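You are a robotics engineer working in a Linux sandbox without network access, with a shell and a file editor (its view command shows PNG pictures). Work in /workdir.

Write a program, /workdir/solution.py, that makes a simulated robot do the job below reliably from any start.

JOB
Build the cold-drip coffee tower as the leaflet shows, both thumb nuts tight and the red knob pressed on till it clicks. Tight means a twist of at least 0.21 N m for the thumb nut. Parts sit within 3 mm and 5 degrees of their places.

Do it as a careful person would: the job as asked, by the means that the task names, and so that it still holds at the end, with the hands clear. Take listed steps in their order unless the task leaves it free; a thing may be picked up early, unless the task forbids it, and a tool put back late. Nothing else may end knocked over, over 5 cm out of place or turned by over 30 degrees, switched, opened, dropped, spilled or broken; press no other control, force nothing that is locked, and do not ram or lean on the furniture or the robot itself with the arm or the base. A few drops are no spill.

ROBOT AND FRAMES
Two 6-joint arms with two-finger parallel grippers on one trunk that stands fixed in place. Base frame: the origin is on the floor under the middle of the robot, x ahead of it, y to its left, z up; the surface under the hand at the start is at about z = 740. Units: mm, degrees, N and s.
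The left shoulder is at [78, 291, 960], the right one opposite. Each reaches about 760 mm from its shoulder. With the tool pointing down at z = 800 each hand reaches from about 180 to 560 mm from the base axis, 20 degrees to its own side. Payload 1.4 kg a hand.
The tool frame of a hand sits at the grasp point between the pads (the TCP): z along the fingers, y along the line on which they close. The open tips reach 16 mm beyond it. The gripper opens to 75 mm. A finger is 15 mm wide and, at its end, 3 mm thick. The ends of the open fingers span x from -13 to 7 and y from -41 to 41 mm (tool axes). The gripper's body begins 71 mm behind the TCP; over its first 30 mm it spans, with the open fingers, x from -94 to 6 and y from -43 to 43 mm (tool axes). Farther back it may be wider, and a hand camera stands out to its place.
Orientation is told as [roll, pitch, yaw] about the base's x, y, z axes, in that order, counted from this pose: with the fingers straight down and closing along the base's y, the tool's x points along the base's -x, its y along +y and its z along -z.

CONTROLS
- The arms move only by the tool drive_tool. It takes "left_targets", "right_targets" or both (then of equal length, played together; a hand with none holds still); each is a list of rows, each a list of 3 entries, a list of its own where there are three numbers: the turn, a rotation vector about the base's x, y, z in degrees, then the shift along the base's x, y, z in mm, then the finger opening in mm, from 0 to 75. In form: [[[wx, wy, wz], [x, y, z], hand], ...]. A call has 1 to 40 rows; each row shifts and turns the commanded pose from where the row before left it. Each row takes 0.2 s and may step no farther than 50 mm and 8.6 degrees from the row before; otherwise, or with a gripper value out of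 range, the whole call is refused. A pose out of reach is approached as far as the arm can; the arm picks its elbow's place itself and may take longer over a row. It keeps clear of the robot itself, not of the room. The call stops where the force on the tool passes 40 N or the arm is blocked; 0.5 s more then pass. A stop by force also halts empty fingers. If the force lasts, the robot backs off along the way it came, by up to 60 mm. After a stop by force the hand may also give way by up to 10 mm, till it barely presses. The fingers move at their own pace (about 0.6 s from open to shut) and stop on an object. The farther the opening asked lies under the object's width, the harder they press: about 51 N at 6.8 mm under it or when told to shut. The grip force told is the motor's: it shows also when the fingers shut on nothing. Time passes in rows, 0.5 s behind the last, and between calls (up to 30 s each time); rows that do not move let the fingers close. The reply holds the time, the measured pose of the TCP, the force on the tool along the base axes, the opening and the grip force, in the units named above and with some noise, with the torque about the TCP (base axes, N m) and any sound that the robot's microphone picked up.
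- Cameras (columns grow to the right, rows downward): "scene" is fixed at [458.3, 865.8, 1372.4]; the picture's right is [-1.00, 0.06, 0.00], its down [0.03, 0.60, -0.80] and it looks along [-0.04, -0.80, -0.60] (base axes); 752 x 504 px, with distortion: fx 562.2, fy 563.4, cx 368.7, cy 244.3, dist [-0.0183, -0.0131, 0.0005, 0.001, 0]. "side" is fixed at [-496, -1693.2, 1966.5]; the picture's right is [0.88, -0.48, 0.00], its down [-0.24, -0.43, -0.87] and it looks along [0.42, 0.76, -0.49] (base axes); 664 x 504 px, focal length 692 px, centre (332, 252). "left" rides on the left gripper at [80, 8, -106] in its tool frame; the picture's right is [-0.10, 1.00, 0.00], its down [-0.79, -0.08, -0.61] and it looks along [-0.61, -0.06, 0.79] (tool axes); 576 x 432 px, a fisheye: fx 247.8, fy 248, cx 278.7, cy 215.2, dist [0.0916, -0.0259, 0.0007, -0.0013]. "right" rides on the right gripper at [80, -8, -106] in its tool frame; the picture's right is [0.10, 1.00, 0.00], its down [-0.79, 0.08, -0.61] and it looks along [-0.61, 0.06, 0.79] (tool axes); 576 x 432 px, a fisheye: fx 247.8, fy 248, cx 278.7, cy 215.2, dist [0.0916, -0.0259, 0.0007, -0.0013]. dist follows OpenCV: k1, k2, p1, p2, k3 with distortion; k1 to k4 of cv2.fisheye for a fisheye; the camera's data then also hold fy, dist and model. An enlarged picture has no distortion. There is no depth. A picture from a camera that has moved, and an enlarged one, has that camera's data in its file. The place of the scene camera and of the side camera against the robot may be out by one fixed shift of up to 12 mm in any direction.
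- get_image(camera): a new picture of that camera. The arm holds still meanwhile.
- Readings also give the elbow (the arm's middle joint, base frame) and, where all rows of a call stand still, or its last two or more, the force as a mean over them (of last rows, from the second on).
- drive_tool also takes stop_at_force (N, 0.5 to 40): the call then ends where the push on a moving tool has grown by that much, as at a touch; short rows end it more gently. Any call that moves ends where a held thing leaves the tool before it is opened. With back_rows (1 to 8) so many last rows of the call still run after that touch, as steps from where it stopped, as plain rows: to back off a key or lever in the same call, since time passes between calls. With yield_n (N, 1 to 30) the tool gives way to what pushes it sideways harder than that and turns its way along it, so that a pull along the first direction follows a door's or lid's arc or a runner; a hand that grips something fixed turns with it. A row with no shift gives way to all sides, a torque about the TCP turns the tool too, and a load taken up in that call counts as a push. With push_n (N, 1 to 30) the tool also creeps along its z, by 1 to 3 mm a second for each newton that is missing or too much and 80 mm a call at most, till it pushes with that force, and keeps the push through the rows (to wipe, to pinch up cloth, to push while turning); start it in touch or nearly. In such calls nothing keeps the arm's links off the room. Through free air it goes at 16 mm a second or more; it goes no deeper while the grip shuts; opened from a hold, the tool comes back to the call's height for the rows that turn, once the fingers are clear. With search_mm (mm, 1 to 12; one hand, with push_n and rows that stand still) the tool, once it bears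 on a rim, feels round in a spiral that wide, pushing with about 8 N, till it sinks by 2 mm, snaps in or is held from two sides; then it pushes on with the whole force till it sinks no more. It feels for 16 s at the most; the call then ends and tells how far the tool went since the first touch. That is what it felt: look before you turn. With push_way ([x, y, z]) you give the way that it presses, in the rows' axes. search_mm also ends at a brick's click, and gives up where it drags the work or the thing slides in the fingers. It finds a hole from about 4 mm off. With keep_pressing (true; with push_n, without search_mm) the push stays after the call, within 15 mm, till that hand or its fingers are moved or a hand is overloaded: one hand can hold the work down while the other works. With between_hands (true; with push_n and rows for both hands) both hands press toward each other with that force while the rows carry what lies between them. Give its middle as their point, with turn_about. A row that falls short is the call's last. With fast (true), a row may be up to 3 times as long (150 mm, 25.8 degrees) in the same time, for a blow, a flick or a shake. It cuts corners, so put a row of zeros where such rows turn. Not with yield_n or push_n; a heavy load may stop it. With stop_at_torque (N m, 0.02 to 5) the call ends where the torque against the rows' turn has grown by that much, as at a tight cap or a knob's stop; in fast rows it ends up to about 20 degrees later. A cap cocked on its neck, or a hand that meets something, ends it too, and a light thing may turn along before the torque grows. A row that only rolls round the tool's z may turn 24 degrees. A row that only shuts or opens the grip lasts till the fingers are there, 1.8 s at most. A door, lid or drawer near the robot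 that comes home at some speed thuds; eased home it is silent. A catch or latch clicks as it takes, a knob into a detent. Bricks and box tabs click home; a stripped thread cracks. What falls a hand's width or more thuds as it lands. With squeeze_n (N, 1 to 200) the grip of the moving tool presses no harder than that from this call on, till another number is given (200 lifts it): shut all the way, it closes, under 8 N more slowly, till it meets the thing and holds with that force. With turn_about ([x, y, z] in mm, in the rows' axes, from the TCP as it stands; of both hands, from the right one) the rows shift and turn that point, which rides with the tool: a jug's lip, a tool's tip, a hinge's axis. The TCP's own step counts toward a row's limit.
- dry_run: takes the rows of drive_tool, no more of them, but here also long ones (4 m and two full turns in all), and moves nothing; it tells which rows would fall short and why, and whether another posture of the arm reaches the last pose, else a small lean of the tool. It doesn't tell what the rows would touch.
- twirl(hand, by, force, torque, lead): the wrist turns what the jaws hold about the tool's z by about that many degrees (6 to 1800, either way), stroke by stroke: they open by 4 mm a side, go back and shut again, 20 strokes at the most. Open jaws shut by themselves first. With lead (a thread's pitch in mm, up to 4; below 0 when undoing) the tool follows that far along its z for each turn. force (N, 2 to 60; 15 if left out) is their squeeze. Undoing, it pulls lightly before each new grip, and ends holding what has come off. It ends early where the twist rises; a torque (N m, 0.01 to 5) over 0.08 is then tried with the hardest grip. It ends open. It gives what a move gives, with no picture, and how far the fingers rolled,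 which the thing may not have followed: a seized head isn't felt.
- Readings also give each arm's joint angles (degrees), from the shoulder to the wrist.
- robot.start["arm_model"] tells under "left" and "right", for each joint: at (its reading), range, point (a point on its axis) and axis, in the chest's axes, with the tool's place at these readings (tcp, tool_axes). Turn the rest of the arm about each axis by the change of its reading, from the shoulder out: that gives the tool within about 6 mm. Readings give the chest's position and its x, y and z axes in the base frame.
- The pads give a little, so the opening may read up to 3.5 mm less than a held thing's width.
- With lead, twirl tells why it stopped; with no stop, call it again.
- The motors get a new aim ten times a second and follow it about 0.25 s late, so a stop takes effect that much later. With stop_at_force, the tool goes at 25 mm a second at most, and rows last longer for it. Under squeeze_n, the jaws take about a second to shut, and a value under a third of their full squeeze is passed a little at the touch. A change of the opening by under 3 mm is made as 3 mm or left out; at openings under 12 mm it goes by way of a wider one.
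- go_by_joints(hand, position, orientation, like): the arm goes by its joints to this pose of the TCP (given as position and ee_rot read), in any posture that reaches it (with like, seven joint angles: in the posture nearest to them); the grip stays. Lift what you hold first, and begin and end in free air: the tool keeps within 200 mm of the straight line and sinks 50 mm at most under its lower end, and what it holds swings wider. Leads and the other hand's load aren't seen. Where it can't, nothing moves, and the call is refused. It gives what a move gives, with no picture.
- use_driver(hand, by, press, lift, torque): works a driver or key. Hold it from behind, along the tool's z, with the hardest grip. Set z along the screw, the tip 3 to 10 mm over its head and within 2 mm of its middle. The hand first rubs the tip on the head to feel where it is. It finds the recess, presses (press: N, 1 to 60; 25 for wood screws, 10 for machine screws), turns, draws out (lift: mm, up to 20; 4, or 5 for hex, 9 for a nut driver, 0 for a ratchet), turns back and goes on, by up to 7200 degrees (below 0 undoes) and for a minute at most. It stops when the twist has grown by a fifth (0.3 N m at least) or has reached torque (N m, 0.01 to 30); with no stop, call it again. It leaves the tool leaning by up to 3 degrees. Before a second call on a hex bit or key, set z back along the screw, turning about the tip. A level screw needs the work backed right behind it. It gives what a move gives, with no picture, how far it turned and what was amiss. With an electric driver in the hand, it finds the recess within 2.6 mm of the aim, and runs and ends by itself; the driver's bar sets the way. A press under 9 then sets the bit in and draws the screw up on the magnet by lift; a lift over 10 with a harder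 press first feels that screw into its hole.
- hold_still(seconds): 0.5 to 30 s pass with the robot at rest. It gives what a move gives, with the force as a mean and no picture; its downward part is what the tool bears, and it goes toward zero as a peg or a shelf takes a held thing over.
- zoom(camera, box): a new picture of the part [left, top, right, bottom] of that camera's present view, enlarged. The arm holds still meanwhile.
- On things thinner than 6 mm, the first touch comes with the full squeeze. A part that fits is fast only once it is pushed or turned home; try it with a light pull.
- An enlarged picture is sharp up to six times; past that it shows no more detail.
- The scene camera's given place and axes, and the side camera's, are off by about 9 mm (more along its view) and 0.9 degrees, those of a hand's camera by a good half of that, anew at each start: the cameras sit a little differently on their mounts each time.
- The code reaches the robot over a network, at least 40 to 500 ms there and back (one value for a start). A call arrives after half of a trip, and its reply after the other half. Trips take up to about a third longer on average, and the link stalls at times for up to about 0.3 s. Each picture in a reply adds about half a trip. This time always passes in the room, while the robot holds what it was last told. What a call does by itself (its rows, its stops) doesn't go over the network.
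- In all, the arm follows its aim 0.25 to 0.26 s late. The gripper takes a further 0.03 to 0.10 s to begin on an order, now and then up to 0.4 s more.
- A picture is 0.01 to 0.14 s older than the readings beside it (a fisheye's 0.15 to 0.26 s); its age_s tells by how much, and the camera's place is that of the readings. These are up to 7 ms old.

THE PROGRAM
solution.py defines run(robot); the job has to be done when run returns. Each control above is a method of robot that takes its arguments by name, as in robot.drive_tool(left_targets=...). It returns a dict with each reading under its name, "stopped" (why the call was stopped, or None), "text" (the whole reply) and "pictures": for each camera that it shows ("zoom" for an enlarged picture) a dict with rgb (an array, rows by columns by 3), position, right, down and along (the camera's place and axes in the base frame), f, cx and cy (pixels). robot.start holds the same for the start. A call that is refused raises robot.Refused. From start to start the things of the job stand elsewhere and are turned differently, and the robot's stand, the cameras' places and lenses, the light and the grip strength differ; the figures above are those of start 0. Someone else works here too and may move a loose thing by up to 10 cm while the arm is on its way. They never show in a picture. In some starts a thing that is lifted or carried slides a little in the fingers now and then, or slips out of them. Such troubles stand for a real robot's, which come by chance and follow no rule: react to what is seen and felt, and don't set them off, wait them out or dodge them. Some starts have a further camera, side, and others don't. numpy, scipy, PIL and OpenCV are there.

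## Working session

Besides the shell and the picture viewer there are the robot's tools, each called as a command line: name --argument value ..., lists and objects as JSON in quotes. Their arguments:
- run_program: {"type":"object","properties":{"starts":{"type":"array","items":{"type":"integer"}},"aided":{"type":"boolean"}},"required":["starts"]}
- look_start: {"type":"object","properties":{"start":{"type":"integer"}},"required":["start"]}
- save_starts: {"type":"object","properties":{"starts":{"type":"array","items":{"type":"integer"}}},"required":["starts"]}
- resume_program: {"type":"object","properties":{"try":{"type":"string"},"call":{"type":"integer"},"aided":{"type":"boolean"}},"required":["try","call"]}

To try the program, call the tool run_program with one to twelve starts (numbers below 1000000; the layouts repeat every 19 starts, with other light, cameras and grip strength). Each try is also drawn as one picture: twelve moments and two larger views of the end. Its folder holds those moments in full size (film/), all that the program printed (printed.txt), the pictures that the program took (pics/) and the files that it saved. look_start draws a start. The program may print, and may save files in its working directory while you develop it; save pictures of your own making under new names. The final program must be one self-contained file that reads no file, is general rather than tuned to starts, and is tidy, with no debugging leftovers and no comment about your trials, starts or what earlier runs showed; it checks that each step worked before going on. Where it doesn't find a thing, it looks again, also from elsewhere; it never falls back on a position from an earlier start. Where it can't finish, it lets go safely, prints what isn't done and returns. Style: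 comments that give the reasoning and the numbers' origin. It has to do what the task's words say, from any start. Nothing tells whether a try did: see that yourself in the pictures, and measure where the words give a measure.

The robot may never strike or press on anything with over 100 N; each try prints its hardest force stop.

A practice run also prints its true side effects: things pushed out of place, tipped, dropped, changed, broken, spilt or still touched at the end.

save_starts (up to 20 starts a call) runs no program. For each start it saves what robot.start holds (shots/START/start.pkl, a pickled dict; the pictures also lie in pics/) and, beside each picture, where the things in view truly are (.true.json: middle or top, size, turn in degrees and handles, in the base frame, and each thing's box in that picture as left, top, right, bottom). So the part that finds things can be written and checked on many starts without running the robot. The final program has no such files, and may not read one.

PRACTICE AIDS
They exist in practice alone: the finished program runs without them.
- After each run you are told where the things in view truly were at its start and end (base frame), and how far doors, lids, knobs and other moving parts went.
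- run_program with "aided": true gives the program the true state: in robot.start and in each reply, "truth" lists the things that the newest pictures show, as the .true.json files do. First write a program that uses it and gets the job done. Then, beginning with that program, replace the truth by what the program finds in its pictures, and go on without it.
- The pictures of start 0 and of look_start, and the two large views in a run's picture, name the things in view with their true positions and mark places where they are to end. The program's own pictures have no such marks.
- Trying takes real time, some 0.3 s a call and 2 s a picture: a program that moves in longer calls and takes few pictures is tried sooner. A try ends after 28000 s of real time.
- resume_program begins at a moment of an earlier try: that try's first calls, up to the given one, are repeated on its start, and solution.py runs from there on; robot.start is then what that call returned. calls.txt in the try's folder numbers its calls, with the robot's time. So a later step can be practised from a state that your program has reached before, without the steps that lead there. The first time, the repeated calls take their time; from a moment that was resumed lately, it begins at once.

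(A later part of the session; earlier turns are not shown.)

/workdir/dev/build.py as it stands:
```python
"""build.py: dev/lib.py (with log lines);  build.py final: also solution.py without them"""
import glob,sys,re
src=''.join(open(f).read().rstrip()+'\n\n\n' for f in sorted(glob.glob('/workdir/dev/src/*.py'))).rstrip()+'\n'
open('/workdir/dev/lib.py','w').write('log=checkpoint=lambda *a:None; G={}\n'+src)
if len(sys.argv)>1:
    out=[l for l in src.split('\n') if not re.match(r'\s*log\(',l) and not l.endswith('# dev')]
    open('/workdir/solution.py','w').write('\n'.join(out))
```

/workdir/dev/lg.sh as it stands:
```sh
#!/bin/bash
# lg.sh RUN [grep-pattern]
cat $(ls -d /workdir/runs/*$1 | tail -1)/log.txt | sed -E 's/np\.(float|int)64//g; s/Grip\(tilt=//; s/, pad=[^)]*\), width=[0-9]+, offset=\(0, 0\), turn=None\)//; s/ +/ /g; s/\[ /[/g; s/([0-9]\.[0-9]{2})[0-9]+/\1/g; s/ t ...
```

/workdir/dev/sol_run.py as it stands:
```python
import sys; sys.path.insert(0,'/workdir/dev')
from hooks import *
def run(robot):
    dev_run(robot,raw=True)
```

View /workdir/pics/m.png

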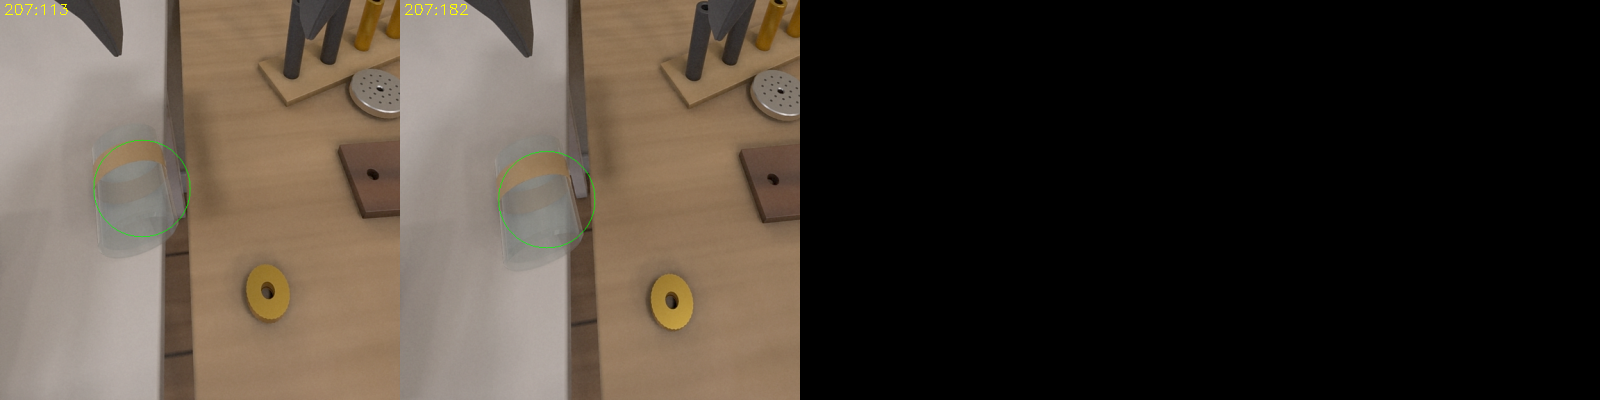

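```bash
cd /workdir; python3 dev/build.py && cp dev/sol_run.py solution.py; cp -r dev/src dev/src_ctx16
```

```text
(no output)
```

run_program --starts '[89,90,91,92,93,94,95,96,97,98]' --aided true

```text
start 89: the program ran to its end; ended at 2226 s after 1232 calls; force stops 0; side effects: none; picture: runs/050_start89/film.png
truly, at the start (base frame, mm): dripper base middle [527.0, 103.0, 852.0], turned 21.0 degrees; long spacer middle [495.0, 426.0, 800.0], turned -83.0 degrees; short spacer middle [508.0, 327.0, 785.0], turned -83.0 degrees; walnut shelf middle [695.0, 198.0, 746.0], turned -84.0 degrees; long spacer middle [501.0, 377.0, 800.0], turned -83.0 degrees; short spacer middle [514.0, 277.0, 785.0], turned -83.0 degrees; walnut shelf middle [297.0, 288.0, 746.0], turned -100.0 degrees; coffee carafe middle [291.0, 48.0, 777.0], turned -54.0 degrees; filter cup middle [511.0, -83.0, 773.0], turned 129.0 degrees; mesh filter middle [395.0, -39.0, 754.0], turned -158.0 degrees; shower disc middle [370.0, -126.0, 748.0], turned 113.0 degrees; seat collar middle [443.0, -246.0, 748.0], turned 1.0 degrees; water reservoir middle [333.0, -377.0, 779.0], turned -178.0 degrees; valve rod middle [520.0, 228.0, 799.0], turned -83.0 degrees; reservoir lid middle [328.0, 140.0, 748.0], turned -159.0 degrees; thumb nut middle [377.0, 397.0, 747.0], turned 85.0 degrees
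truly, at the end (base frame, mm): dripper base middle [291.0, 2.0, 852.0], turned 86.0 degrees; long spacer middle [295.0, 64.0, 808.0], turned 170.0 degrees; short spacer middle [286.0, -59.0, 905.0], turned -144.0 degrees; walnut shelf middle [291.0, 3.0, 946.0], turned -94.0 degrees; long spacer middle [287.0, -59.0, 808.0], turned -161.0 degrees; short spacer middle [296.0, 64.0, 905.0], turned -128.0 degrees; walnut shelf middle [291.0, 2.0, 864.0], turned 86.0 degrees; coffee carafe middle [290.0, 3.0, 795.0], turned -13.0 degrees; filter cup middle [291.0, 3.0, 877.0], turned -172.0 degrees; mesh filter middle [291.0, 4.0, 887.0], turned -128.0 degrees; shower disc middle [291.0, 3.0, 911.0], turned 111.0 degrees; seat collar middle [291.0, 2.0, 953.0], turned 46.0 degrees; water reservoir middle [292.0, 1.0, 977.0], turned -101.0 degrees; valve rod middle [292.0, 2.0, 991.0], turned -107.0 degrees; reservoir lid middle [292.0, 2.0, 1017.0], turned -172.0 degrees; thumb nut middle [296.0, 64.0, 959.0], turned 113.0 degrees

start 90: the program ran to its end; ended at 2174 s after 1168 calls; force stops 0; side effects: none; picture: runs/050_start90/film.png
truly, at the start (base frame, mm): dripper base middle [290.0, 71.0, 852.0], turned -172.0 degrees; long spacer middle [570.0, 347.0, 800.0], turned -107.0 degrees; short spacer middle [541.0, 251.0, 785.0], turned -107.0 degrees; walnut shelf middle [391.0, 236.0, 746.0], turned -85.0 degrees; long spacer middle [555.0, 299.0, 800.0], turned -107.0 degrees; short spacer middle [526.0, 203.0, 785.0], turned -107.0 degrees; walnut shelf middle [286.0, 290.0, 746.0], turned 95.0 degrees; coffee carafe middle [390.0, -118.0, 777.0], turned 20.0 degrees; filter cup middle [451.0, 51.0, 773.0], turned -86.0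 degrees; mesh filter middle [530.0, 69.0, 754.0], turned -5.0 degrees; shower disc middle [217.0, -229.0, 748.0], turned 105.0 degrees; seat collar middle [399.0, -206.0, 748.0], turned -23.0 degrees; water reservoir middle [459.0, -376.0, 779.0], turned -27.0 degrees; valve rod middle [511.0, 156.0, 799.0], turned -107.0 degrees; reservoir lid middle [253.0, -64.0, 748.0], turned 53.0 degrees; thumb nut middle [437.0, 361.0, 747.0], turned 4.0 degrees
truly, at the end (base frame, mm): dripper base middle [299.0, 1.0, 852.0], turned -104.0 degrees; long spacer middle [285.0, -59.0, 808.0], turned 179.0 degrees; short spacer middle [284.0, -59.0, 905.0], turned 177.0 degrees; walnut shelf middle [299.0, 1.0, 864.0], turned -104.0 degrees; long spacer middle [314.0, 62.0, 808.0], turned 149.0 degrees; short spacer middle [314.0, 62.0, 905.0], turned -149.0 degrees; walnut shelf middle [299.0, 2.0, 946.0], turned 76.0 degrees; coffee carafe middle [299.0, 1.0, 795.0], turned -19.0 degrees; filter cup middle [299.0, 1.0, 877.0], turned -155.0 degrees; mesh filter middle [298.0, 0.0, 887.0], turned -43.0 degrees; shower disc middle [298.0, 1.0, 911.0], turned 4.0 degrees; seat collar middle [300.0, 2.0, 953.0], turned 28.0 degrees; water reservoir middle [300.0, 3.0, 977.0], turned 52.0 degrees; valve rod middle [300.0, 3.0, 991.0], turned -130.0 degrees; reservoir lid middle [301.0, 4.0, 1017.0], turned 22.0 degrees; thumb nut middle [314.0, 62.0, 959.0], turned 11.0 degrees

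start 91: the program ran to its end; ended at 2565 s after 1272 calls; force stops 0; side effects: none; picture: runs/050_start91/film.png
truly, at the start (base frame, mm): dripper base middle [365.0, 100.0, 852.0], turned -98.0 degrees; long spacer middle [492.0, 425.0, 800.0], turned -90.0 degrees; short spacer middle [492.0, 325.0, 785.0], turned -90.0 degrees; walnut shelf middle [327.0, 282.0, 746.0], turned 148.0 degrees; long spacer middle [492.0, 375.0, 800.0], turned -90.0 degrees; short spacer middle [492.0, 275.0, 785.0], turned -90.0 degrees; walnut shelf middle [647.0, 215.0, 746.0], turned -69.0 degrees; coffee carafe middle [211.0, -25.0, 777.0], turned 166.0 degrees; filter cup middle [306.0, -63.0, 773.0], turned 146.0 degrees; mesh filter middle [496.0, 133.0, 754.0], turned 102.0 degrees; shower disc middle [367.0, -160.0, 748.0], turned 0.0 degrees; seat collar middle [418.0, -257.0, 748.0], turned -78.0 degrees; water reservoir middle [441.0, -72.0, 779.0], turned -15.0 degrees; valve rod middle [492.0, 225.0, 799.0], turned -90.0 degrees; reservoir lid middle [285.0, -310.0, 748.0], turned 64.0 degrees; thumb nut middle [232.0, 57.0, 747.0], turned 166.0 degrees
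truly, at the end (base frame, mm): dripper base middle [286.0, -4.0, 852.0], turned -93.0 degrees; long spacer middle [283.0, -66.0, 808.0], turned -173.0 degrees; short spacer middle [283.0, -66.0, 905.0], turned -154.0 degrees; walnut shelf middle [286.0, -5.0, 864.0], turned 87.0 degrees; long spacer middle [289.0, 58.0, 808.0], turned 158.0 degrees; short spacer middle [289.0, 58.0, 905.0], turned -139.0 degrees; walnut shelf middle [286.0, -4.0, 946.0], turned -93.0 degrees; coffee carafe middle [285.0, -4.0, 795.0], turned 163.0 degrees; filter cup middle [285.0, -4.0, 877.0], turned 114.0 degrees; mesh filter middle [284.0, -5.0, 887.0], turned 56.0 degrees; shower disc middle [284.0, -4.0, 911.0], turned 27.0 degrees; seat collar middle [286.0, -3.0, 953.0], turned -48.0 degrees; water reservoir middle [286.0, -3.0, 977.0], turned 15.0 degrees; valve rod middle [286.0, -2.0, 991.0], turned -119.0 degrees; reservoir lid middle [286.0, -2.0, 1017.0], turned -176.0 degrees; thumb nut middle [283.0, -66.0, 959.0], turned 16.0 degrees

start 92: the program ran to its end; ended at 2634 s after 1287 calls; force stops 0; side effects: none; picture: runs/050_start92/film.png
truly, at the start (base frame, mm): dripper base middle [431.0, 72.0, 852.0], turned -96.0 degrees; long spacer middle [517.0, 417.0, 800.0], turned -66.0 degrees; short spacer middle [558.0, 326.0, 785.0], turned -66.0 degrees; walnut shelf middle [597.0, 123.0, 746.0], turned 17.0 degrees; long spacer middle [537.0, 372.0, 800.0], turned -66.0 degrees; short spacer middle [578.0, 280.0, 785.0], turned -66.0 degrees; walnut shelf middle [272.0, 126.0, 746.0], turned 103.0 degrees; coffee carafe middle [393.0, -346.0, 777.0], turned 177.0 degrees; filter cup middle [499.0, -260.0, 773.0], turned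 134.0 degrees; mesh filter middle [431.0, -60.0, 754.0], turned -84.0 degrees; shower disc middle [507.0, -142.0, 748.0], turned 176.0 degrees; seat collar middle [405.0, -161.0, 748.0], turned -138.0 degrees; water reservoir middle [485.0, -383.0, 779.0], turned -142.0 degrees; valve rod middle [599.0, 235.0, 799.0], turned -66.0 degrees; reservoir lid middle [275.0, -46.0, 748.0], turned 64.0 degrees; thumb nut middle [323.0, 298.0, 747.0], turned -28.0 degrees
truly, at the end (base frame, mm): dripper base middle [303.0, -13.0, 852.0], turned -87.0 degrees; short spacer middle [300.0, 49.0, 905.0], turned -110.0 degrees; walnut shelf middle [303.0, -13.0, 946.0], turned -88.0 degrees; long spacer middle [306.0, -75.0, 808.0], turned -127.0 degrees; short spacer middle [306.0, -75.0, 905.0], turned -128.0 degrees; walnut shelf middle [303.0, -13.0, 864.0], turned 93.0 degrees; coffee carafe middle [302.0, -13.0, 795.0], turned -166.0 degrees; filter cup middle [303.0, -13.0, 877.0], turned -135.0 degrees; mesh filter middle [303.0, -12.0, 887.0], turned -53.0 degrees; shower disc middle [302.0, -12.0, 911.0], turned -138.0 degrees; seat collar middle [303.0, -12.0, 953.0], turned -91.0 degrees; water reservoir middle [304.0, -12.0, 977.0], turned 89.0 degrees; valve rod middle [304.0, -12.0, 991.0], turned -107.0 degrees; reservoir lid middle [305.0, -12.0, 1017.0], turned 45.0 degrees; thumb nut middle [300.0, 49.0, 959.0], turned 3.0 degrees; thumb nut middle [306.0, -75.0, 959.0], turned -114.0 degrees

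start 93: the program ran to its end; ended at 2663 s after 1216 calls; force stops 0; side effects: none; picture: runs/050_start93/film.png
truly, at the start (base frame, mm): dripper base middle [437.0, -130.0, 852.0], turned -90.0 degrees; long spacer middle [544.0, 189.0, 800.0], turned -72.0 degrees; short spacer middle [574.0, 94.0, 785.0], turned -72.0 degrees; walnut shelf middle [424.0, 92.0, 746.0], turned -93.0 degrees; long spacer middle [559.0, 141.0, 800.0], turned -72.0 degrees; short spacer middle [590.0, 46.0, 785.0], turned -72.0 degrees; walnut shelf middle [295.0, 130.0, 746.0], turned 112.0 degrees; coffee carafe middle [535.0, -364.0, 777.0], turned -19.0 degrees; filter cup middle [543.0, -183.0, 773.0], turned -26.0 degrees; mesh filter middle [629.0, -76.0, 754.0], turned 5.0 degrees; shower disc middle [453.0, -419.0, 748.0], turned -98.0 degrees; seat collar middle [435.0, -531.0, 748.0], turned 101.0 degrees; water reservoir middle [336.0, -253.0, 779.0], turned 1.0 degrees; valve rod middle [605.0, -1.0, 799.0], turned -72.0 degrees; reservoir lid middle [332.0, -377.0, 748.0], turned 24.0 degrees; thumb nut middle [288.0, -98.0, 747.0], turned 127.0 degrees
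truly, at the end (base frame, mm): dripper base middle [291.0, 0.0, 852.0], turned -95.0 degrees; long spacer middle [286.0, -62.0, 808.0], turned -128.0 degrees; short spacer middle [297.0, 62.0, 905.0], turned -89.0 degrees; walnut shelf middle [291.0, 0.0, 864.0], turned -95.0 degrees; long spacer middle [297.0, 62.0, 808.0], turned -53.0 degrees; short spacer middle [285.0, -62.0, 905.0], turned -106.0 degrees; walnut shelf middle [291.0, 1.0, 946.0], turned 85.0 degrees; coffee carafe middle [291.0, 1.0, 795.0], turned -7.0 degrees; filter cup middle [290.0, 0.0, 877.0], turned 46.0 degrees; mesh filter middle [289.0, 1.0, 887.0], turned 46.0 degrees; shower disc middle [289.0, 1.0, 911.0], turned -45.0 degrees; seat collar middle [292.0, 1.0, 953.0], turned 173.0 degrees; water reservoir middle [292.0, 2.0, 977.0], turned 16.0 degrees; valve rod middle [292.0, 2.0, 991.0], turned -83.0 degrees; reservoir lid middle [293.0, 2.0, 1017.0], turned 116.0 degrees; thumb nut middle [286.0, -61.0, 959.0], turned -32.0 degrees

start 94: the program ran to its end; ended at 2169 s after 1167 calls; force stops 0; side effects: none; picture: runs/050_start94/film.png
truly, at the start (base frame, mm): dripper base middle [398.0, -16.0, 852.0], turned -22.0 degrees; long spacer middle [480.0, 334.0, 800.0], turned -92.0 degrees; short spacer middle [476.0, 234.0, 785.0], turned -92.0 degrees; walnut shelf middle [561.0, 102.0, 746.0], turned 87.0 degrees; long spacer middle [478.0, 284.0, 800.0], turned -92.0 degrees; short spacer middle [474.0, 184.0, 785.0], turned -92.0 degrees; walnut shelf middle [291.0, 181.0, 746.0], turned -123.0 degrees; coffee carafe middle [411.0, -367.0, 777.0], turned -62.0 degrees; filter cup middle [576.0, -47.0, 773.0], turned 67.0 degrees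; mesh filter middle [353.0, -177.0, 754.0], turned 70.0 degrees; shower disc middle [342.0, -268.0, 748.0], turned 31.0 degrees; seat collar middle [242.0, -264.0, 748.0], turned 161.0 degrees; water reservoir middle [356.0, -499.0, 779.0], turned -156.0 degrees; valve rod middle [472.0, 134.0, 799.0], turned -92.0 degrees; reservoir lid middle [246.0, -128.0, 748.0], turned -78.0 degrees; thumb nut middle [402.0, 199.0, 747.0], turned -121.0 degrees
truly, at the end (base frame, mm): dripper base middle [311.0, -2.0, 852.0], turned -96.0 degrees; long spacer middle [304.0, -64.0, 808.0], turned -163.0 degrees; short spacer middle [304.0, -64.0, 905.0], turned -165.0 degrees; walnut shelf middle [310.0, -3.0, 946.0], turned 84.0 degrees; long spacer middle [317.0, 59.0, 808.0], turned 169.0 degrees; short spacer middle [317.0, 59.0, 905.0], turned -130.0 degrees; walnut shelf middle [311.0, -2.0, 864.0], turned -96.0 degrees; coffee carafe middle [310.0, -3.0, 795.0], turned -56.0 degrees; filter cup middle [311.0, -3.0, 877.0], turned 134.0 degrees; mesh filter middle [311.0, -3.0, 887.0], turned 92.0 degrees; shower disc middle [312.0, -3.0, 911.0], turned 35.0 degrees; seat collar middle [311.0, -2.0, 953.0], turned 88.0 degrees; water reservoir middle [311.0, -1.0, 977.0], turned -65.0 degrees; valve rod middle [312.0, -1.0, 991.0], turned -120.0 degrees; reservoir lid middle [312.0, 0.0, 1017.0], turned -65.0 degrees; thumb nut middle [317.0, 60.0, 959.0], turned -114.0 degrees

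start 95: the program ran to its end; ended at 347 s after 168 calls; force stops 0; side effects: none; picture: runs/050_start95/film.png
truly, at the start (base frame, mm): dripper base middle [381.0, 41.0, 852.0], turned -92.0 degrees; long spacer middle [570.0, 311.0, 800.0], turned -67.0 degrees; short spacer middle [609.0, 219.0, 785.0], turned -67.0 degrees; walnut shelf middle [433.0, 332.0, 746.0], turned -93.0 degrees; long spacer middle [589.0, 265.0, 800.0], turned -67.0 degrees; short spacer middle [628.0, 173.0, 785.0], turned -67.0 degrees; walnut shelf middle [212.0, 304.0, 746.0], turned 80.0 degrees; coffee carafe middle [263.0, 16.0, 777.0], turned 3.0 degrees; filter cup middle [350.0, -361.0, 773.0], turned -100.0 degrees; mesh filter middle [255.0, -249.0, 754.0], turned -115.0 degrees; shower disc middle [488.0, -273.0, 748.0], turned -101.0 degrees; seat collar middle [476.0, -358.0, 748.0], turned -3.0 degrees; water reservoir middle [442.0, -139.0, 779.0], turned -32.0 degrees; valve rod middle [648.0, 127.0, 799.0], turned -67.0 degrees; reservoir lid middle [339.0, -104.0, 748.0], turned 123.0 degrees; thumb nut middle [660.0, 437.0, 747.0], turned 158.0 degrees
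truly, at the end (base frame, mm): dripper base middle [332.0, 102.0, 852.0], turned -119.0 degrees; long spacer middle [451.0, 122.0, 748.0], turned -147.0 degrees; short spacer middle [609.0, 219.0, 785.0], turned -67.0 degrees; walnut shelf middle [433.0, 332.0, 746.0], turned -93.0 degrees; long spacer middle [589.0, 265.0, 800.0], turned -67.0 degrees; short spacer middle [628.0, 173.0, 785.0], turned -67.0 degrees; walnut shelf middle [212.0, 304.0, 746.0], turned 80.0 degrees; coffee carafe middle [493.0, 172.0, 777.0], turned 30.0 degrees; filter cup middle [350.0, -361.0, 773.0], turned -100.0 degrees; mesh filter middle [255.0, -249.0, 754.0], turned -115.0 degrees; shower disc middle [488.0, -273.0, 748.0], turned -101.0 degrees; seat collar middle [476.0, -358.0, 748.0], turned -3.0 degrees; water reservoir middle [442.0, -139.0, 779.0], turned -32.0 degrees; valve rod middle [648.0, 127.0, 799.0], turned -67.0 degrees; reservoir lid middle [397.0, -224.0, 748.0], turned 93.0 degrees; thumb nut middle [660.0, 437.0, 747.0], turned 158.0 degrees
Stopped: the right arm finds no way. Not done: long 2, long 1, carafe, shelf 1, cup, mesh, short 2, short 1, disc, shelf 2, collar, nut 1, nut 2, reservoir, valve, lid, knob.

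start 96: the program ran to its end; ended at 2116 s after 1191 calls; force stops 0; side effects: none; picture: runs/050_start96/film.png
truly, at the start (base frame, mm): dripper base middle [388.0, -67.0, 852.0], turned 94.0 degrees; long spacer middle [688.0, 202.0, 800.0], turned -106.0 degrees; short spacer middle [660.0, 106.0, 785.0], turned -106.0 degrees; walnut shelf middle [485.0, 147.0, 746.0], turned -89.0 degrees; long spacer middle [674.0, 154.0, 800.0], turned -106.0 degrees; short spacer middle [646.0, 58.0, 785.0], turned -106.0 degrees; walnut shelf middle [359.0, 214.0, 746.0], turned -94.0 degrees; coffee carafe middle [522.0, -109.0, 777.0], turned 167.0 degrees; filter cup middle [535.0, -292.0, 773.0], turned -86.0 degrees; mesh filter middle [491.0, -207.0, 754.0], turned 55.0 degrees; shower disc middle [272.0, -356.0, 748.0], turned 27.0 degrees; seat collar middle [391.0, -324.0, 748.0], turned 128.0 degrees; water reservoir middle [502.0, -464.0, 779.0], turned 177.0 degrees; valve rod middle [632.0, 10.0, 799.0], turned -106.0 degrees; reservoir lid middle [390.0, -225.0, 748.0], turned 79.0 degrees; thumb nut middle [288.0, -19.0, 747.0], turned -8.0 degrees
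truly, at the end (base frame, mm): dripper base middle [326.0, 3.0, 852.0], turned 82.0 degrees; long spacer middle [317.0, -59.0, 808.0], turned -163.0 degrees; short spacer middle [334.0, 64.0, 905.0], turned -148.0 degrees; walnut shelf middle [326.0, 3.0, 864.0], turned -98.0 degrees; long spacer middle [334.0, 64.0, 808.0], turned 161.0 degrees; short spacer middle [317.0, -59.0, 905.0], turned -140.0 degrees; walnut shelf middle [326.0, 3.0, 946.0], turned -98.0 degrees; coffee carafe middle [325.0, 3.0, 795.0], turned 125.0 degrees; filter cup middle [326.0, 3.0, 877.0], turned -7.0 degrees; mesh filter middle [327.0, 4.0, 887.0], turned 88.0 degrees; shower disc middle [327.0, 4.0, 911.0], turned 165.0 degrees; seat collar middle [326.0, 3.0, 953.0], turned 179.0 degrees; water reservoir middle [327.0, 4.0, 977.0], turned -121.0 degrees; valve rod middle [327.0, 4.0, 991.0], turned -120.0 degrees; reservoir lid middle [328.0, 5.0, 1017.0], turned 121.0 degrees; thumb nut middle [317.0, -59.0, 959.0], turned -81.0 degrees

start 97: the program ran to its end; ended at 2239 s after 1216 calls; force stops 0; side effects: none; picture: runs/050_start97/film.png
truly, at the start (base frame, mm): dripper base middle [395.0, 35.0, 852.0], turned -51.0 degrees; long spacer middle [497.0, 378.0, 800.0], turned -94.0 degrees; short spacer middle [491.0, 279.0, 785.0], turned -94.0 degrees; walnut shelf middle [402.0, 236.0, 746.0], turned -91.0 degrees; long spacer middle [494.0, 329.0, 800.0], turned -94.0 degrees; short spacer middle [488.0, 229.0, 785.0], turned -94.0 degrees; walnut shelf middle [240.0, 265.0, 746.0], turned 65.0 degrees; coffee carafe middle [560.0, -16.0, 777.0], turned 155.0 degrees; filter cup middle [466.0, -162.0, 773.0], turned -111.0 degrees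; mesh filter middle [370.0, -267.0, 754.0], turned 126.0 degrees; shower disc middle [269.0, -316.0, 748.0], turned -87.0 degrees; seat collar middle [452.0, -247.0, 748.0], turned -99.0 degrees; water reservoir middle [424.0, -401.0, 779.0], turned 89.0 degrees; valve rod middle [485.0, 179.0, 799.0], turned -94.0 degrees; reservoir lid middle [278.0, -140.0, 748.0], turned -154.0 degrees; thumb nut middle [566.0, 160.0, 747.0], turned -114.0 degrees
truly, at the end (base frame, mm): dripper base middle [296.0, -8.0, 852.0], turned -90.0 degrees; long spacer middle [296.0, -70.0, 808.0], turned -174.0 degrees; short spacer middle [296.0, 54.0, 905.0], turned -141.0 degrees; walnut shelf middle [296.0, -8.0, 864.0], turned -90.0 degrees; long spacer middle [296.0, 54.0, 808.0], turned 170.0 degrees; short spacer middle [296.0, -70.0, 905.0], turned -132.0 degrees; walnut shelf middle [296.0, -8.0, 946.0], turned -90.0 degrees; coffee carafe middle [297.0, -9.0, 795.0], turned -179.0 degrees; filter cup middle [296.0, -8.0, 877.0], turned -42.0 degrees; mesh filter middle [295.0, -7.0, 887.0], turned 179.0 degrees; shower disc middle [295.0, -7.0, 911.0], turned 43.0 degrees; seat collar middle [297.0, -7.0, 953.0], turned -61.0 degrees; water reservoir middle [297.0, -7.0, 977.0], turned 149.0 degrees; valve rod middle [298.0, -7.0, 991.0], turned -121.0 degrees; reservoir lid middle [298.0, -6.0, 1017.0], turned 160.0 degrees; thumb nut middle [295.0, 54.0, 959.0], turned 67.0 degrees

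start 98: the program ran to its end; ended at 3453 s after 1323 calls; force stops 0; side effects: none; picture: runs/050_start98/film.png
truly, at the start (base frame, mm): dripper base middle [457.0, -13.0, 852.0], turned -141.0 degrees; long spacer middle [539.0, 344.0, 800.0], turned -85.0 degrees; short spacer middle [548.0, 244.0, 785.0], turned -85.0 degrees; walnut shelf middle [429.0, 205.0, 746.0], turned -89.0 degrees; long spacer middle [543.0, 294.0, 800.0], turned -85.0 degrees; short spacer middle [553.0, 194.0, 785.0], turned -85.0 degrees; walnut shelf middle [329.0, 180.0, 746.0], turned -78.0 degrees; coffee carafe middle [661.0, -37.0, 777.0], turned 98.0 degrees; filter cup middle [286.0, -162.0, 773.0], turned 16.0 degrees; mesh filter middle [410.0, -328.0, 754.0], turned 124.0 degrees; shower disc middle [446.0, -227.0, 748.0], turned -89.0 degrees; seat collar middle [497.0, -477.0, 748.0], turned 137.0 degrees; water reservoir middle [505.0, -371.0, 779.0], turned -70.0 degrees; valve rod middle [557.0, 144.0, 799.0], turned -85.0 degrees; reservoir lid middle [336.0, -427.0, 748.0], turned -134.0 degrees; thumb nut middle [283.0, 19.0, 747.0], turned -13.0 degrees
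truly, at the end (base frame, mm): dripper base middle [237.0, 2.0, 852.0], turned -130.0 degrees; long spacer middle [197.0, -46.0, 808.0], turned 172.0 degrees; short spacer middle [276.0, 50.0, 905.0], turned -173.0 degrees; walnut shelf middle [237.0, 3.0, 946.0], turned -130.0 degrees; long spacer middle [276.0, 50.0, 808.0], turned 144.0 degrees; short spacer middle [197.0, -45.0, 905.0], turned -172.0 degrees; walnut shelf middle [237.0, 2.0, 864.0], turned -130.0 degrees; coffee carafe middle [237.0, 1.0, 795.0], turned 86.0 degrees; filter cup middle [238.0, 2.0, 877.0], turned -15.0 degrees; mesh filter middle [239.0, 2.0, 887.0], turned 139.0 degrees; shower disc middle [238.0, 2.0, 911.0], turned -88.0 degrees; seat collar middle [237.0, 3.0, 953.0], turned 169.0 degrees; water reservoir middle [505.0, -371.0, 779.0], turned -70.0 degrees; valve rod middle [557.0, 145.0, 799.0], turned -84.0 degrees; reservoir lid middle [336.0, -427.0, 748.0], turned -134.0 degrees; thumb nut middle [276.0, 50.0, 959.0], turned 23.0 degrees
Stopped: the nut is not to be found. Not done: nut 1, nut 2, reservoir, valve, lid, knob.
```

```bash
cd /workdir; cp dev/sol_v1.py solution.py; for s in 89 90 91 92 93 94 95 96 97 98; do echo "== $s"; W=150 dev/lg.sh 050_start$s "TROUBLE|SLIP|found|STALE|SOUND.*thud|USAGE" | sed -E 's/ base \[.*//'; done
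```

```text
== 89
[124 r215] TROUBLE long 2 the base is not at its site truth [([495.0, 426.0, 800.0], -83.0, 0), ([501.0, 377.0, 800.0], -83.0, 0)]
[1232 r2925] USAGE cpu 197 MB 345
== 90
[1168 r2950] USAGE cpu 191 MB 329
== 91
[620 r1405] TROUBLE shelf 2 the shelf has been moved truth [([283.0, -6.0, 864.0], 90.0, 0), ([677.0, 137.0, 746.0], -69.0, 0)]
[1272 r3311] USAGE cpu 212 MB 328
== 92
[1031 r2733] SLIP reservoir [489.72 -245.09 859.43] 1.4 truth [([427.0, -288.0, 769.0], -109.0, 90)]
[1031 r2733] TROUBLE reservoir the reservoir slipped out of the fingers truth [([427.0, -288.0, 769.0], -109.0, 90)]
[1037 r2753] found reservoir [428.18 -288.49 768.1 ] 90 truth [([427.0, -288.0, 769.0], -109.0, 90)]
[1048 r2780] TROUBLE reservoir the reservoir is not as it should be in the fingers truth [([430.0, -289.0, 808.0], -126.0, 62)]
[1049 r2782] TROUBLE reservoir the reservoir is not as it should be in the fingers truth [([430.0, -289.0, 809.0], -126.0, 62)]
[1053 r2790] SLIP reservoir [461.84 -116.43 769.94] 2.0 truth [([405.0, -147.0, 768.0], -64.0, 90)]
[1053 r2790] TROUBLE reservoir the reservoir slipped out of the fingers truth [([405.0, -147.0, 768.0], -64.0, 90)]
[1059 r2812] found reservoir [407.14 -147. 767.42] 90 truth [([405.0, -147.0, 768.0], -64.0, 90)]
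[1287 r3249] USAGE cpu 215 MB 342
== 93
[1216 r3266] USAGE cpu 149 MB 332
== 94
[1167 r2883] USAGE cpu 185 MB 333
== 95
[46 r117] TROUBLE long 2 the carafe is not where it was truth [([570.0, 311.0, 800.0], -67.0, 0), ([589.0, 265.0, 800.0], -67.0, 0)]
[53 r154] found carafe [279.38 86.25 776.98] 0 truth [([274.0, 80.0, 777.0], 1.0, 0)]
[147 r326] TROUBLE fitting the long spacer is not as it should be in the fingers
[148 r329] TROUBLE long 2 the long spacer is not as it should be in the fingers truth [([266.0, -9.0, 1030.0], -179.0, 52), ([589.0, 265.0, 800.0], -6
[162 r354] TROUBLE long 2 the right arm finds no way truth [([451.0, 122.0, 748.0], -147.0, 90), ([589.0, 265.0, 800.0], -67.0, 0)]
[164 r360] TROUBLE long 2 the right arm finds no way truth [([451.0, 122.0, 748.0], -147.0, 90), ([589.0, 265.0, 800.0], -67.0, 0)]
[166 r366] TROUBLE long 2 the right arm finds no way truth [([451.0, 122.0, 748.0], -147.0, 90), ([589.0, 265.0, 800.0], -67.0, 0)]
[168 r372] TROUBLE long 2 the right arm finds no way truth [([451.0, 122.0, 748.0], -147.0, 90), ([589.0, 265.0, 800.0], -67.0, 0)]
[168 r372] USAGE cpu 59 MB 330
== 96
[1191 r2785] USAGE cpu 154 MB 333
== 97
[1216 r3015] USAGE cpu 210 MB 334
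== 98
[802 r2124] TROUBLE fitting the nut is not on its rod
[809 r2138] TROUBLE nut 1 the nut is not on its rod truth [([276.0, 50.0, 959.0], 23.0, 0)]
[952 r2460] TROUBLE nut 1 the nut is not to be found truth [([276.0, 50.0, 959.0], 23.0, 0)]
[1066 r2720] TROUBLE nut 1 the nut is not to be found truth [([276.0, 50.0, 959.0], 23.0, 0)]
[1207 r3013] TROUBLE nut 1 the nut is not to be found truth [([276.0, 50.0, 959.0], 23.0, 0)]
[1322 r3242] TROUBLE nut 1 the nut is not to be found truth [([276.0, 50.0, 959.0], 23.0, 0)]
[1323 r3244] USAGE cpu 240 MB 334
```

```bash
cd /workdir; W=200 dev/lg.sh 050_start95 . | grep -v -E "examine|option|take miss" | tail -90
```

```text
[135 r299] v 60 L long 2 ok q0.79 s3.2 n108 d[-1.3 -3.2 -10.6] [-3. 1.3 -0.1]
[135 r299] v 60 L long 2 ok q0.91 s3.1 n120 d[1.2 2.4 -0.4] [2.2 -1.1 -0.1]
[135 r299] inspect [-4.1 -9.34 0.55] lean 0.2 yaw -70.0
[138 r303] v 61 R base BAD q0.20 s2.5 n158 d[-1.1 1.5 -0.2] [0. 0.1 0. ]
[138 r303] v 61 R base ok q0.73 s4.7 n158 d[13.4 -3.6 -1.5] [-1. 0.1 1.4]
[138 r303] v 61 R base ok q0.78 s2.0 n166 d[-0.6 -1.8 -4.8] [-0.2 0.4 -0.2]
[138 r303] v 61 R long 2 BAD q0.52 s6.3 n71 d[2.8 10.8 -1.8] [1.6 -0.9 -0.3]
[138 r304] v 61 R long 2 ok q0.95 s3.7 n71 d[2.4 9.3 14.5] [-1. 0.6 -0.2]
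[138 r304] v 61 R long 2 ok q0.87 s0.6 n93 d[0.8 0. 0.6] [-0.1 0. -0. ]
[139 r305] v 62 L base ok q0.56 s3.9 n53 d[4.5 1.6 -1.7] [0.2 -0.2 -0.1]
[139 r305] v 62 L base ok q0.65 s4.5 n53 d[13.3 -1.7 -10.5] [-1.1 -1.5 -1.3]
[139 r305] v 62 L base BAD q0.50 s7.2 n59 d[-23.5 38.5 3. ] [1.5 2.2 -7.4]
[139 r305] v 62 L base ok q0.57 s4.3 n53 d[16.3 -12.1 -9.6] [-1.7 -1.5 6.4]
[139 r305] v 62 L base BAD q0.48 s5.1 n112 d[-5.8 16.8 -11.1] [1.8 -0.6 -8.6]
[139 r305] v 62 L base ok q0.38 s3.6 n53 d[-29.2 35.4 -2. ] [-0.7 -0. -13.2]
[139 r305] v 62 L base ok q0.83 s4.4 n124 d[-60.8 -0.9 -6.6] [0.2 -0.7 2.3]
[139 r305] v 62 L long 2 ok q0.49 s3.7 n92 d[-1.3 -3.4 0.1] [0.3 -0.2 -0.2]
[139 r305] v 62 L long 2 ok q0.71 s2.2 n92 d[-5.6 -13.6 -7.7] [-8.2 3.5 -0.2]
[139 r305] v 62 L long 2 ok q0.75 s1.1 n114 d[-0.1 -0.2 -0.3] [0.2 -0. -0.3]
[139 r305] v 62 L long 2 ok q0.74 s2.1 n92 d[-3.9 -9.4 9.8] [0.6 -0.3 -0.2]
[139 r305] v 62 L long 2 ok q0.76 s1.7 n85 d[0.5 0.9 -1.5] [1.7 -0.8 -0.1]
[139 r305] inspect [37.07 106.78 7.53] lean 12.0 yaw -55.3
[140 r314] centre [7.33 11.79 7.58]
[141 r316] centre [2.35 3.44 1.47]
[142 r318] centre [2.49 4.15 -2.57]
[143 r320] centre [2.6 4.04 -4.86]
[144 r321] centre [1.21 2.66 -4.84]
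[145 r322] down [-0.08 -1.25 -4.4 ] [11.62 16.5 4.62]
[146 r323] v 63 R base BAD q0.66 s8.3 n76 d[-11.6 -20.9 -0. ] [-0. -1.2 2.4]
[146 r323] v 63 R base BAD q0.58 s6.8 n76 d[-3.3 -42.6 12. ] [-3.1 -2.2 -2.4]
[146 r323] v 63 R base BAD q0.38 s5.6 n76 d[-5.3 -43.2 8.2] [-2.4 -1. -4.1]
[146 r323] v 63 R base BAD q0.23 s3.0 n76 d[-4. -42.3 1.5] [-0.7 0.4 -13.4]
[147 r326] v 64 L base BAD q0.51 s5.3 n109 d[-6.3 17.3 -1.8] [0.8 -0.5 -2.7]
[147 r326] v 64 L base BAD q0.39 s5.3 n109 d[12.3 30.1 -1. ] [1.9 -0.5 -0.7]
[147 r326] v 64 L base ok q0.38 s3.8 n109 d[12.7 22.2 -3.9] [1.7 -0.4 -6.6]
[147 r326] v 64 L base ok q0.34 s2.9 n106 d[0.9 -12.3 5.6] [-2.6 0.7 -4.8]
[147 r326] v 64 L base ok q0.43 s2.7 n109 d[40.9 18.9 -3.3] [1.5 -0.5 -7.4]
[147 r326] v 64 L base ok q0.69 s1.8 n94 d[16.2 -6.9 2.4] [-0.7 -0.7 -0.6]
[147 r326] v 64 L long 2 ok q0.35 s1.8 n119 d[0.9 2.3 1.4] [1.5 -0.6 -0. ]
[147 r326] v 64 L long 2 BAD q0.48 s6.3 n119 d[-20.2 -50.3 7.4] [-26.4 10.7 0.1]
[147 r326] v 64 L long 2 BAD q0.29 s5.2 n119 d[-29.2 -72.5 14.7] [-55.9 22.8 -0.2]
[147 r326] inspect [-10.95 -52.36 -3.92] lean 12.5 yaw -66.5
[147 r326] TROUBLE fitting the long spacer is not as it should be in the fingers
[148 r329] slid? [8.4 12.9] 7.9 8.2 False
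[148 r329] TROUBLE long 2 the long spacer is not as it should be in the fingers truth [([266.0, -9.0, 1030.0], -179.0, 52), ([589.0, 265.0, 800.0], -67.0, 0)] base [([269.0, 10.0, 852.0], -111.0, 0)]
[148 r329] CP long 2
[150 r336] v 65 L long 2 ok q0.41 s0.9 n111 d[2.1 5.3 1.3] [3.4 -1.4 -0. ]
[150 r336] v 65 L long 2 ok q0.43 s4.5 n111 d[-7.4 -18.4 4.4] [4.2 -1.7 -0. ]
[150 r336] v 65 L long 2 BAD q0.22 s5.2 n135 d[-17.9 -44.8 -6.8] [-38.5 15.7 -0.1]
[150 r336] v 65 L long 2 BAD q0.17 s4.8 n111 d[40.7 102.1 55.7] [59.4 -24.2 0.2]
[152 r338] SHORT t_grip_width: 33.7
right_grip_force: 0.2
right_joint angles: [79.8, -9.7, 0.0, 115.7, 28.4, 135.2, 30.1]
right_elbow: [55.9, -324.0, 1220.1]
left joints allow a turn about the tool's z of: [20.0, -20.0]
chest position: [0.1, 0.1, 959.9]
chest axes: [[1.0, 0.0, 0.0], [0.0, 1.0, 0.0], [0.0, 0.0, 1.0]]
[153 r339] SHORT t_grip_width: 33.7
right_grip_force: 0.1
right_joint angles: [79.8, -9.7, 0.0, 115.7, 28.4, 135.2, 30.1]
right_elbow: [55.9, -324.0, 1220.1]
left joints allow a turn about the tool's z of: [20.0, -20.0]
chest position: [0.1, 0.1, 959.9]
chest axes: [[1.0, 0.0, 0.0], [0.0, 1.0, 0.0], [0.0, 0.0, 1.0]]
[154 r340] SHORT t_grip_width: 33.7
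right_grip_force: 0.0
right_joint angles: [79.8, -9.7, 0.0, 115.7, 28.4, 135.2, 30.1]
right_elbow: [55.9, -324.0, 1220.1]
left joints allow a turn about the tool's z of: [20.0, -20.0]
chest position: [0.1, 0.1, 959.9]
chest axes: [[1.0, 0.0, 0.0], [0.0, 1.0, 0.0], [0.0, 0.0, 1.0]]
[155 r340] SHORT t_grip_width: 33.7
right_grip_force: 0.0
right_joint angles: [79.8, -9.7, 0.0, 115.7, 28.4, 135.2, 30.1]
right_elbow: [55.9, -324.0, 1220.1]
left joints allow a turn about the tool's z of: [20.0, -20.0]
chest position: [0.1, 0.1, 959.9]
chest axes: [[1.0, 0.0, 0.0], [0.0, 1.0, 0.0], [0.0, 0.0, 1.0]]
[156 r342] set down at [420.35 119.54 773.55] 1.97
[159 r344] v 66 L long 2 ok q0.59 s3.7 n50 d[13.8 -7.9 -2.7] [-0.6 -0.2 -0.2]
[159 r345] v 66 L long 2 ok q0.62 s2.8 n50 d[19.4 8.6 -4. ] [-0.8 0.1 3.1]
[159 r345] v 66 L long 2 ok q0.70 s0.7 n50 d[5.1 3.6 -0.1] [-0.1 -0.1 0.1]
[162 r354] TROUBLE long 2 the right arm finds no way truth [([451.0, 122.0, 748.0], -147.0, 90), ([589.0, 265.0, 800.0], -67.0, 0)] base [([332.0, 102.0, 852.0], -119.0, 0)]
[162 r354] CP long 2
[164 r360] TROUBLE long 2 the right arm finds no way truth [([451.0, 122.0, 748.0], -147.0, 90), ([589.0, 265.0, 800.0], -67.0, 0)] base [([332.0, 102.0, 852.0], -119.0, 0)]
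[164 r360] CP long 2
[166 r366] TROUBLE long 2 the right arm finds no way truth [([451.0, 122.0, 748.0], -147.0, 90), ([589.0, 265.0, 800.0], -67.0, 0)] base [([332.0, 102.0, 852.0], -119.0, 0)]
[166 r366] CP long 2
[168 r372] TROUBLE long 2 the right arm finds no way truth [([451.0, 122.0, 748.0], -147.0, 90), ([589.0, 265.0, 800.0], -67.0, 0)] base [([332.0, 102.0, 852.0], -119.0, 0)]
[168 r372] USAGE cpu 59 MB 330
```

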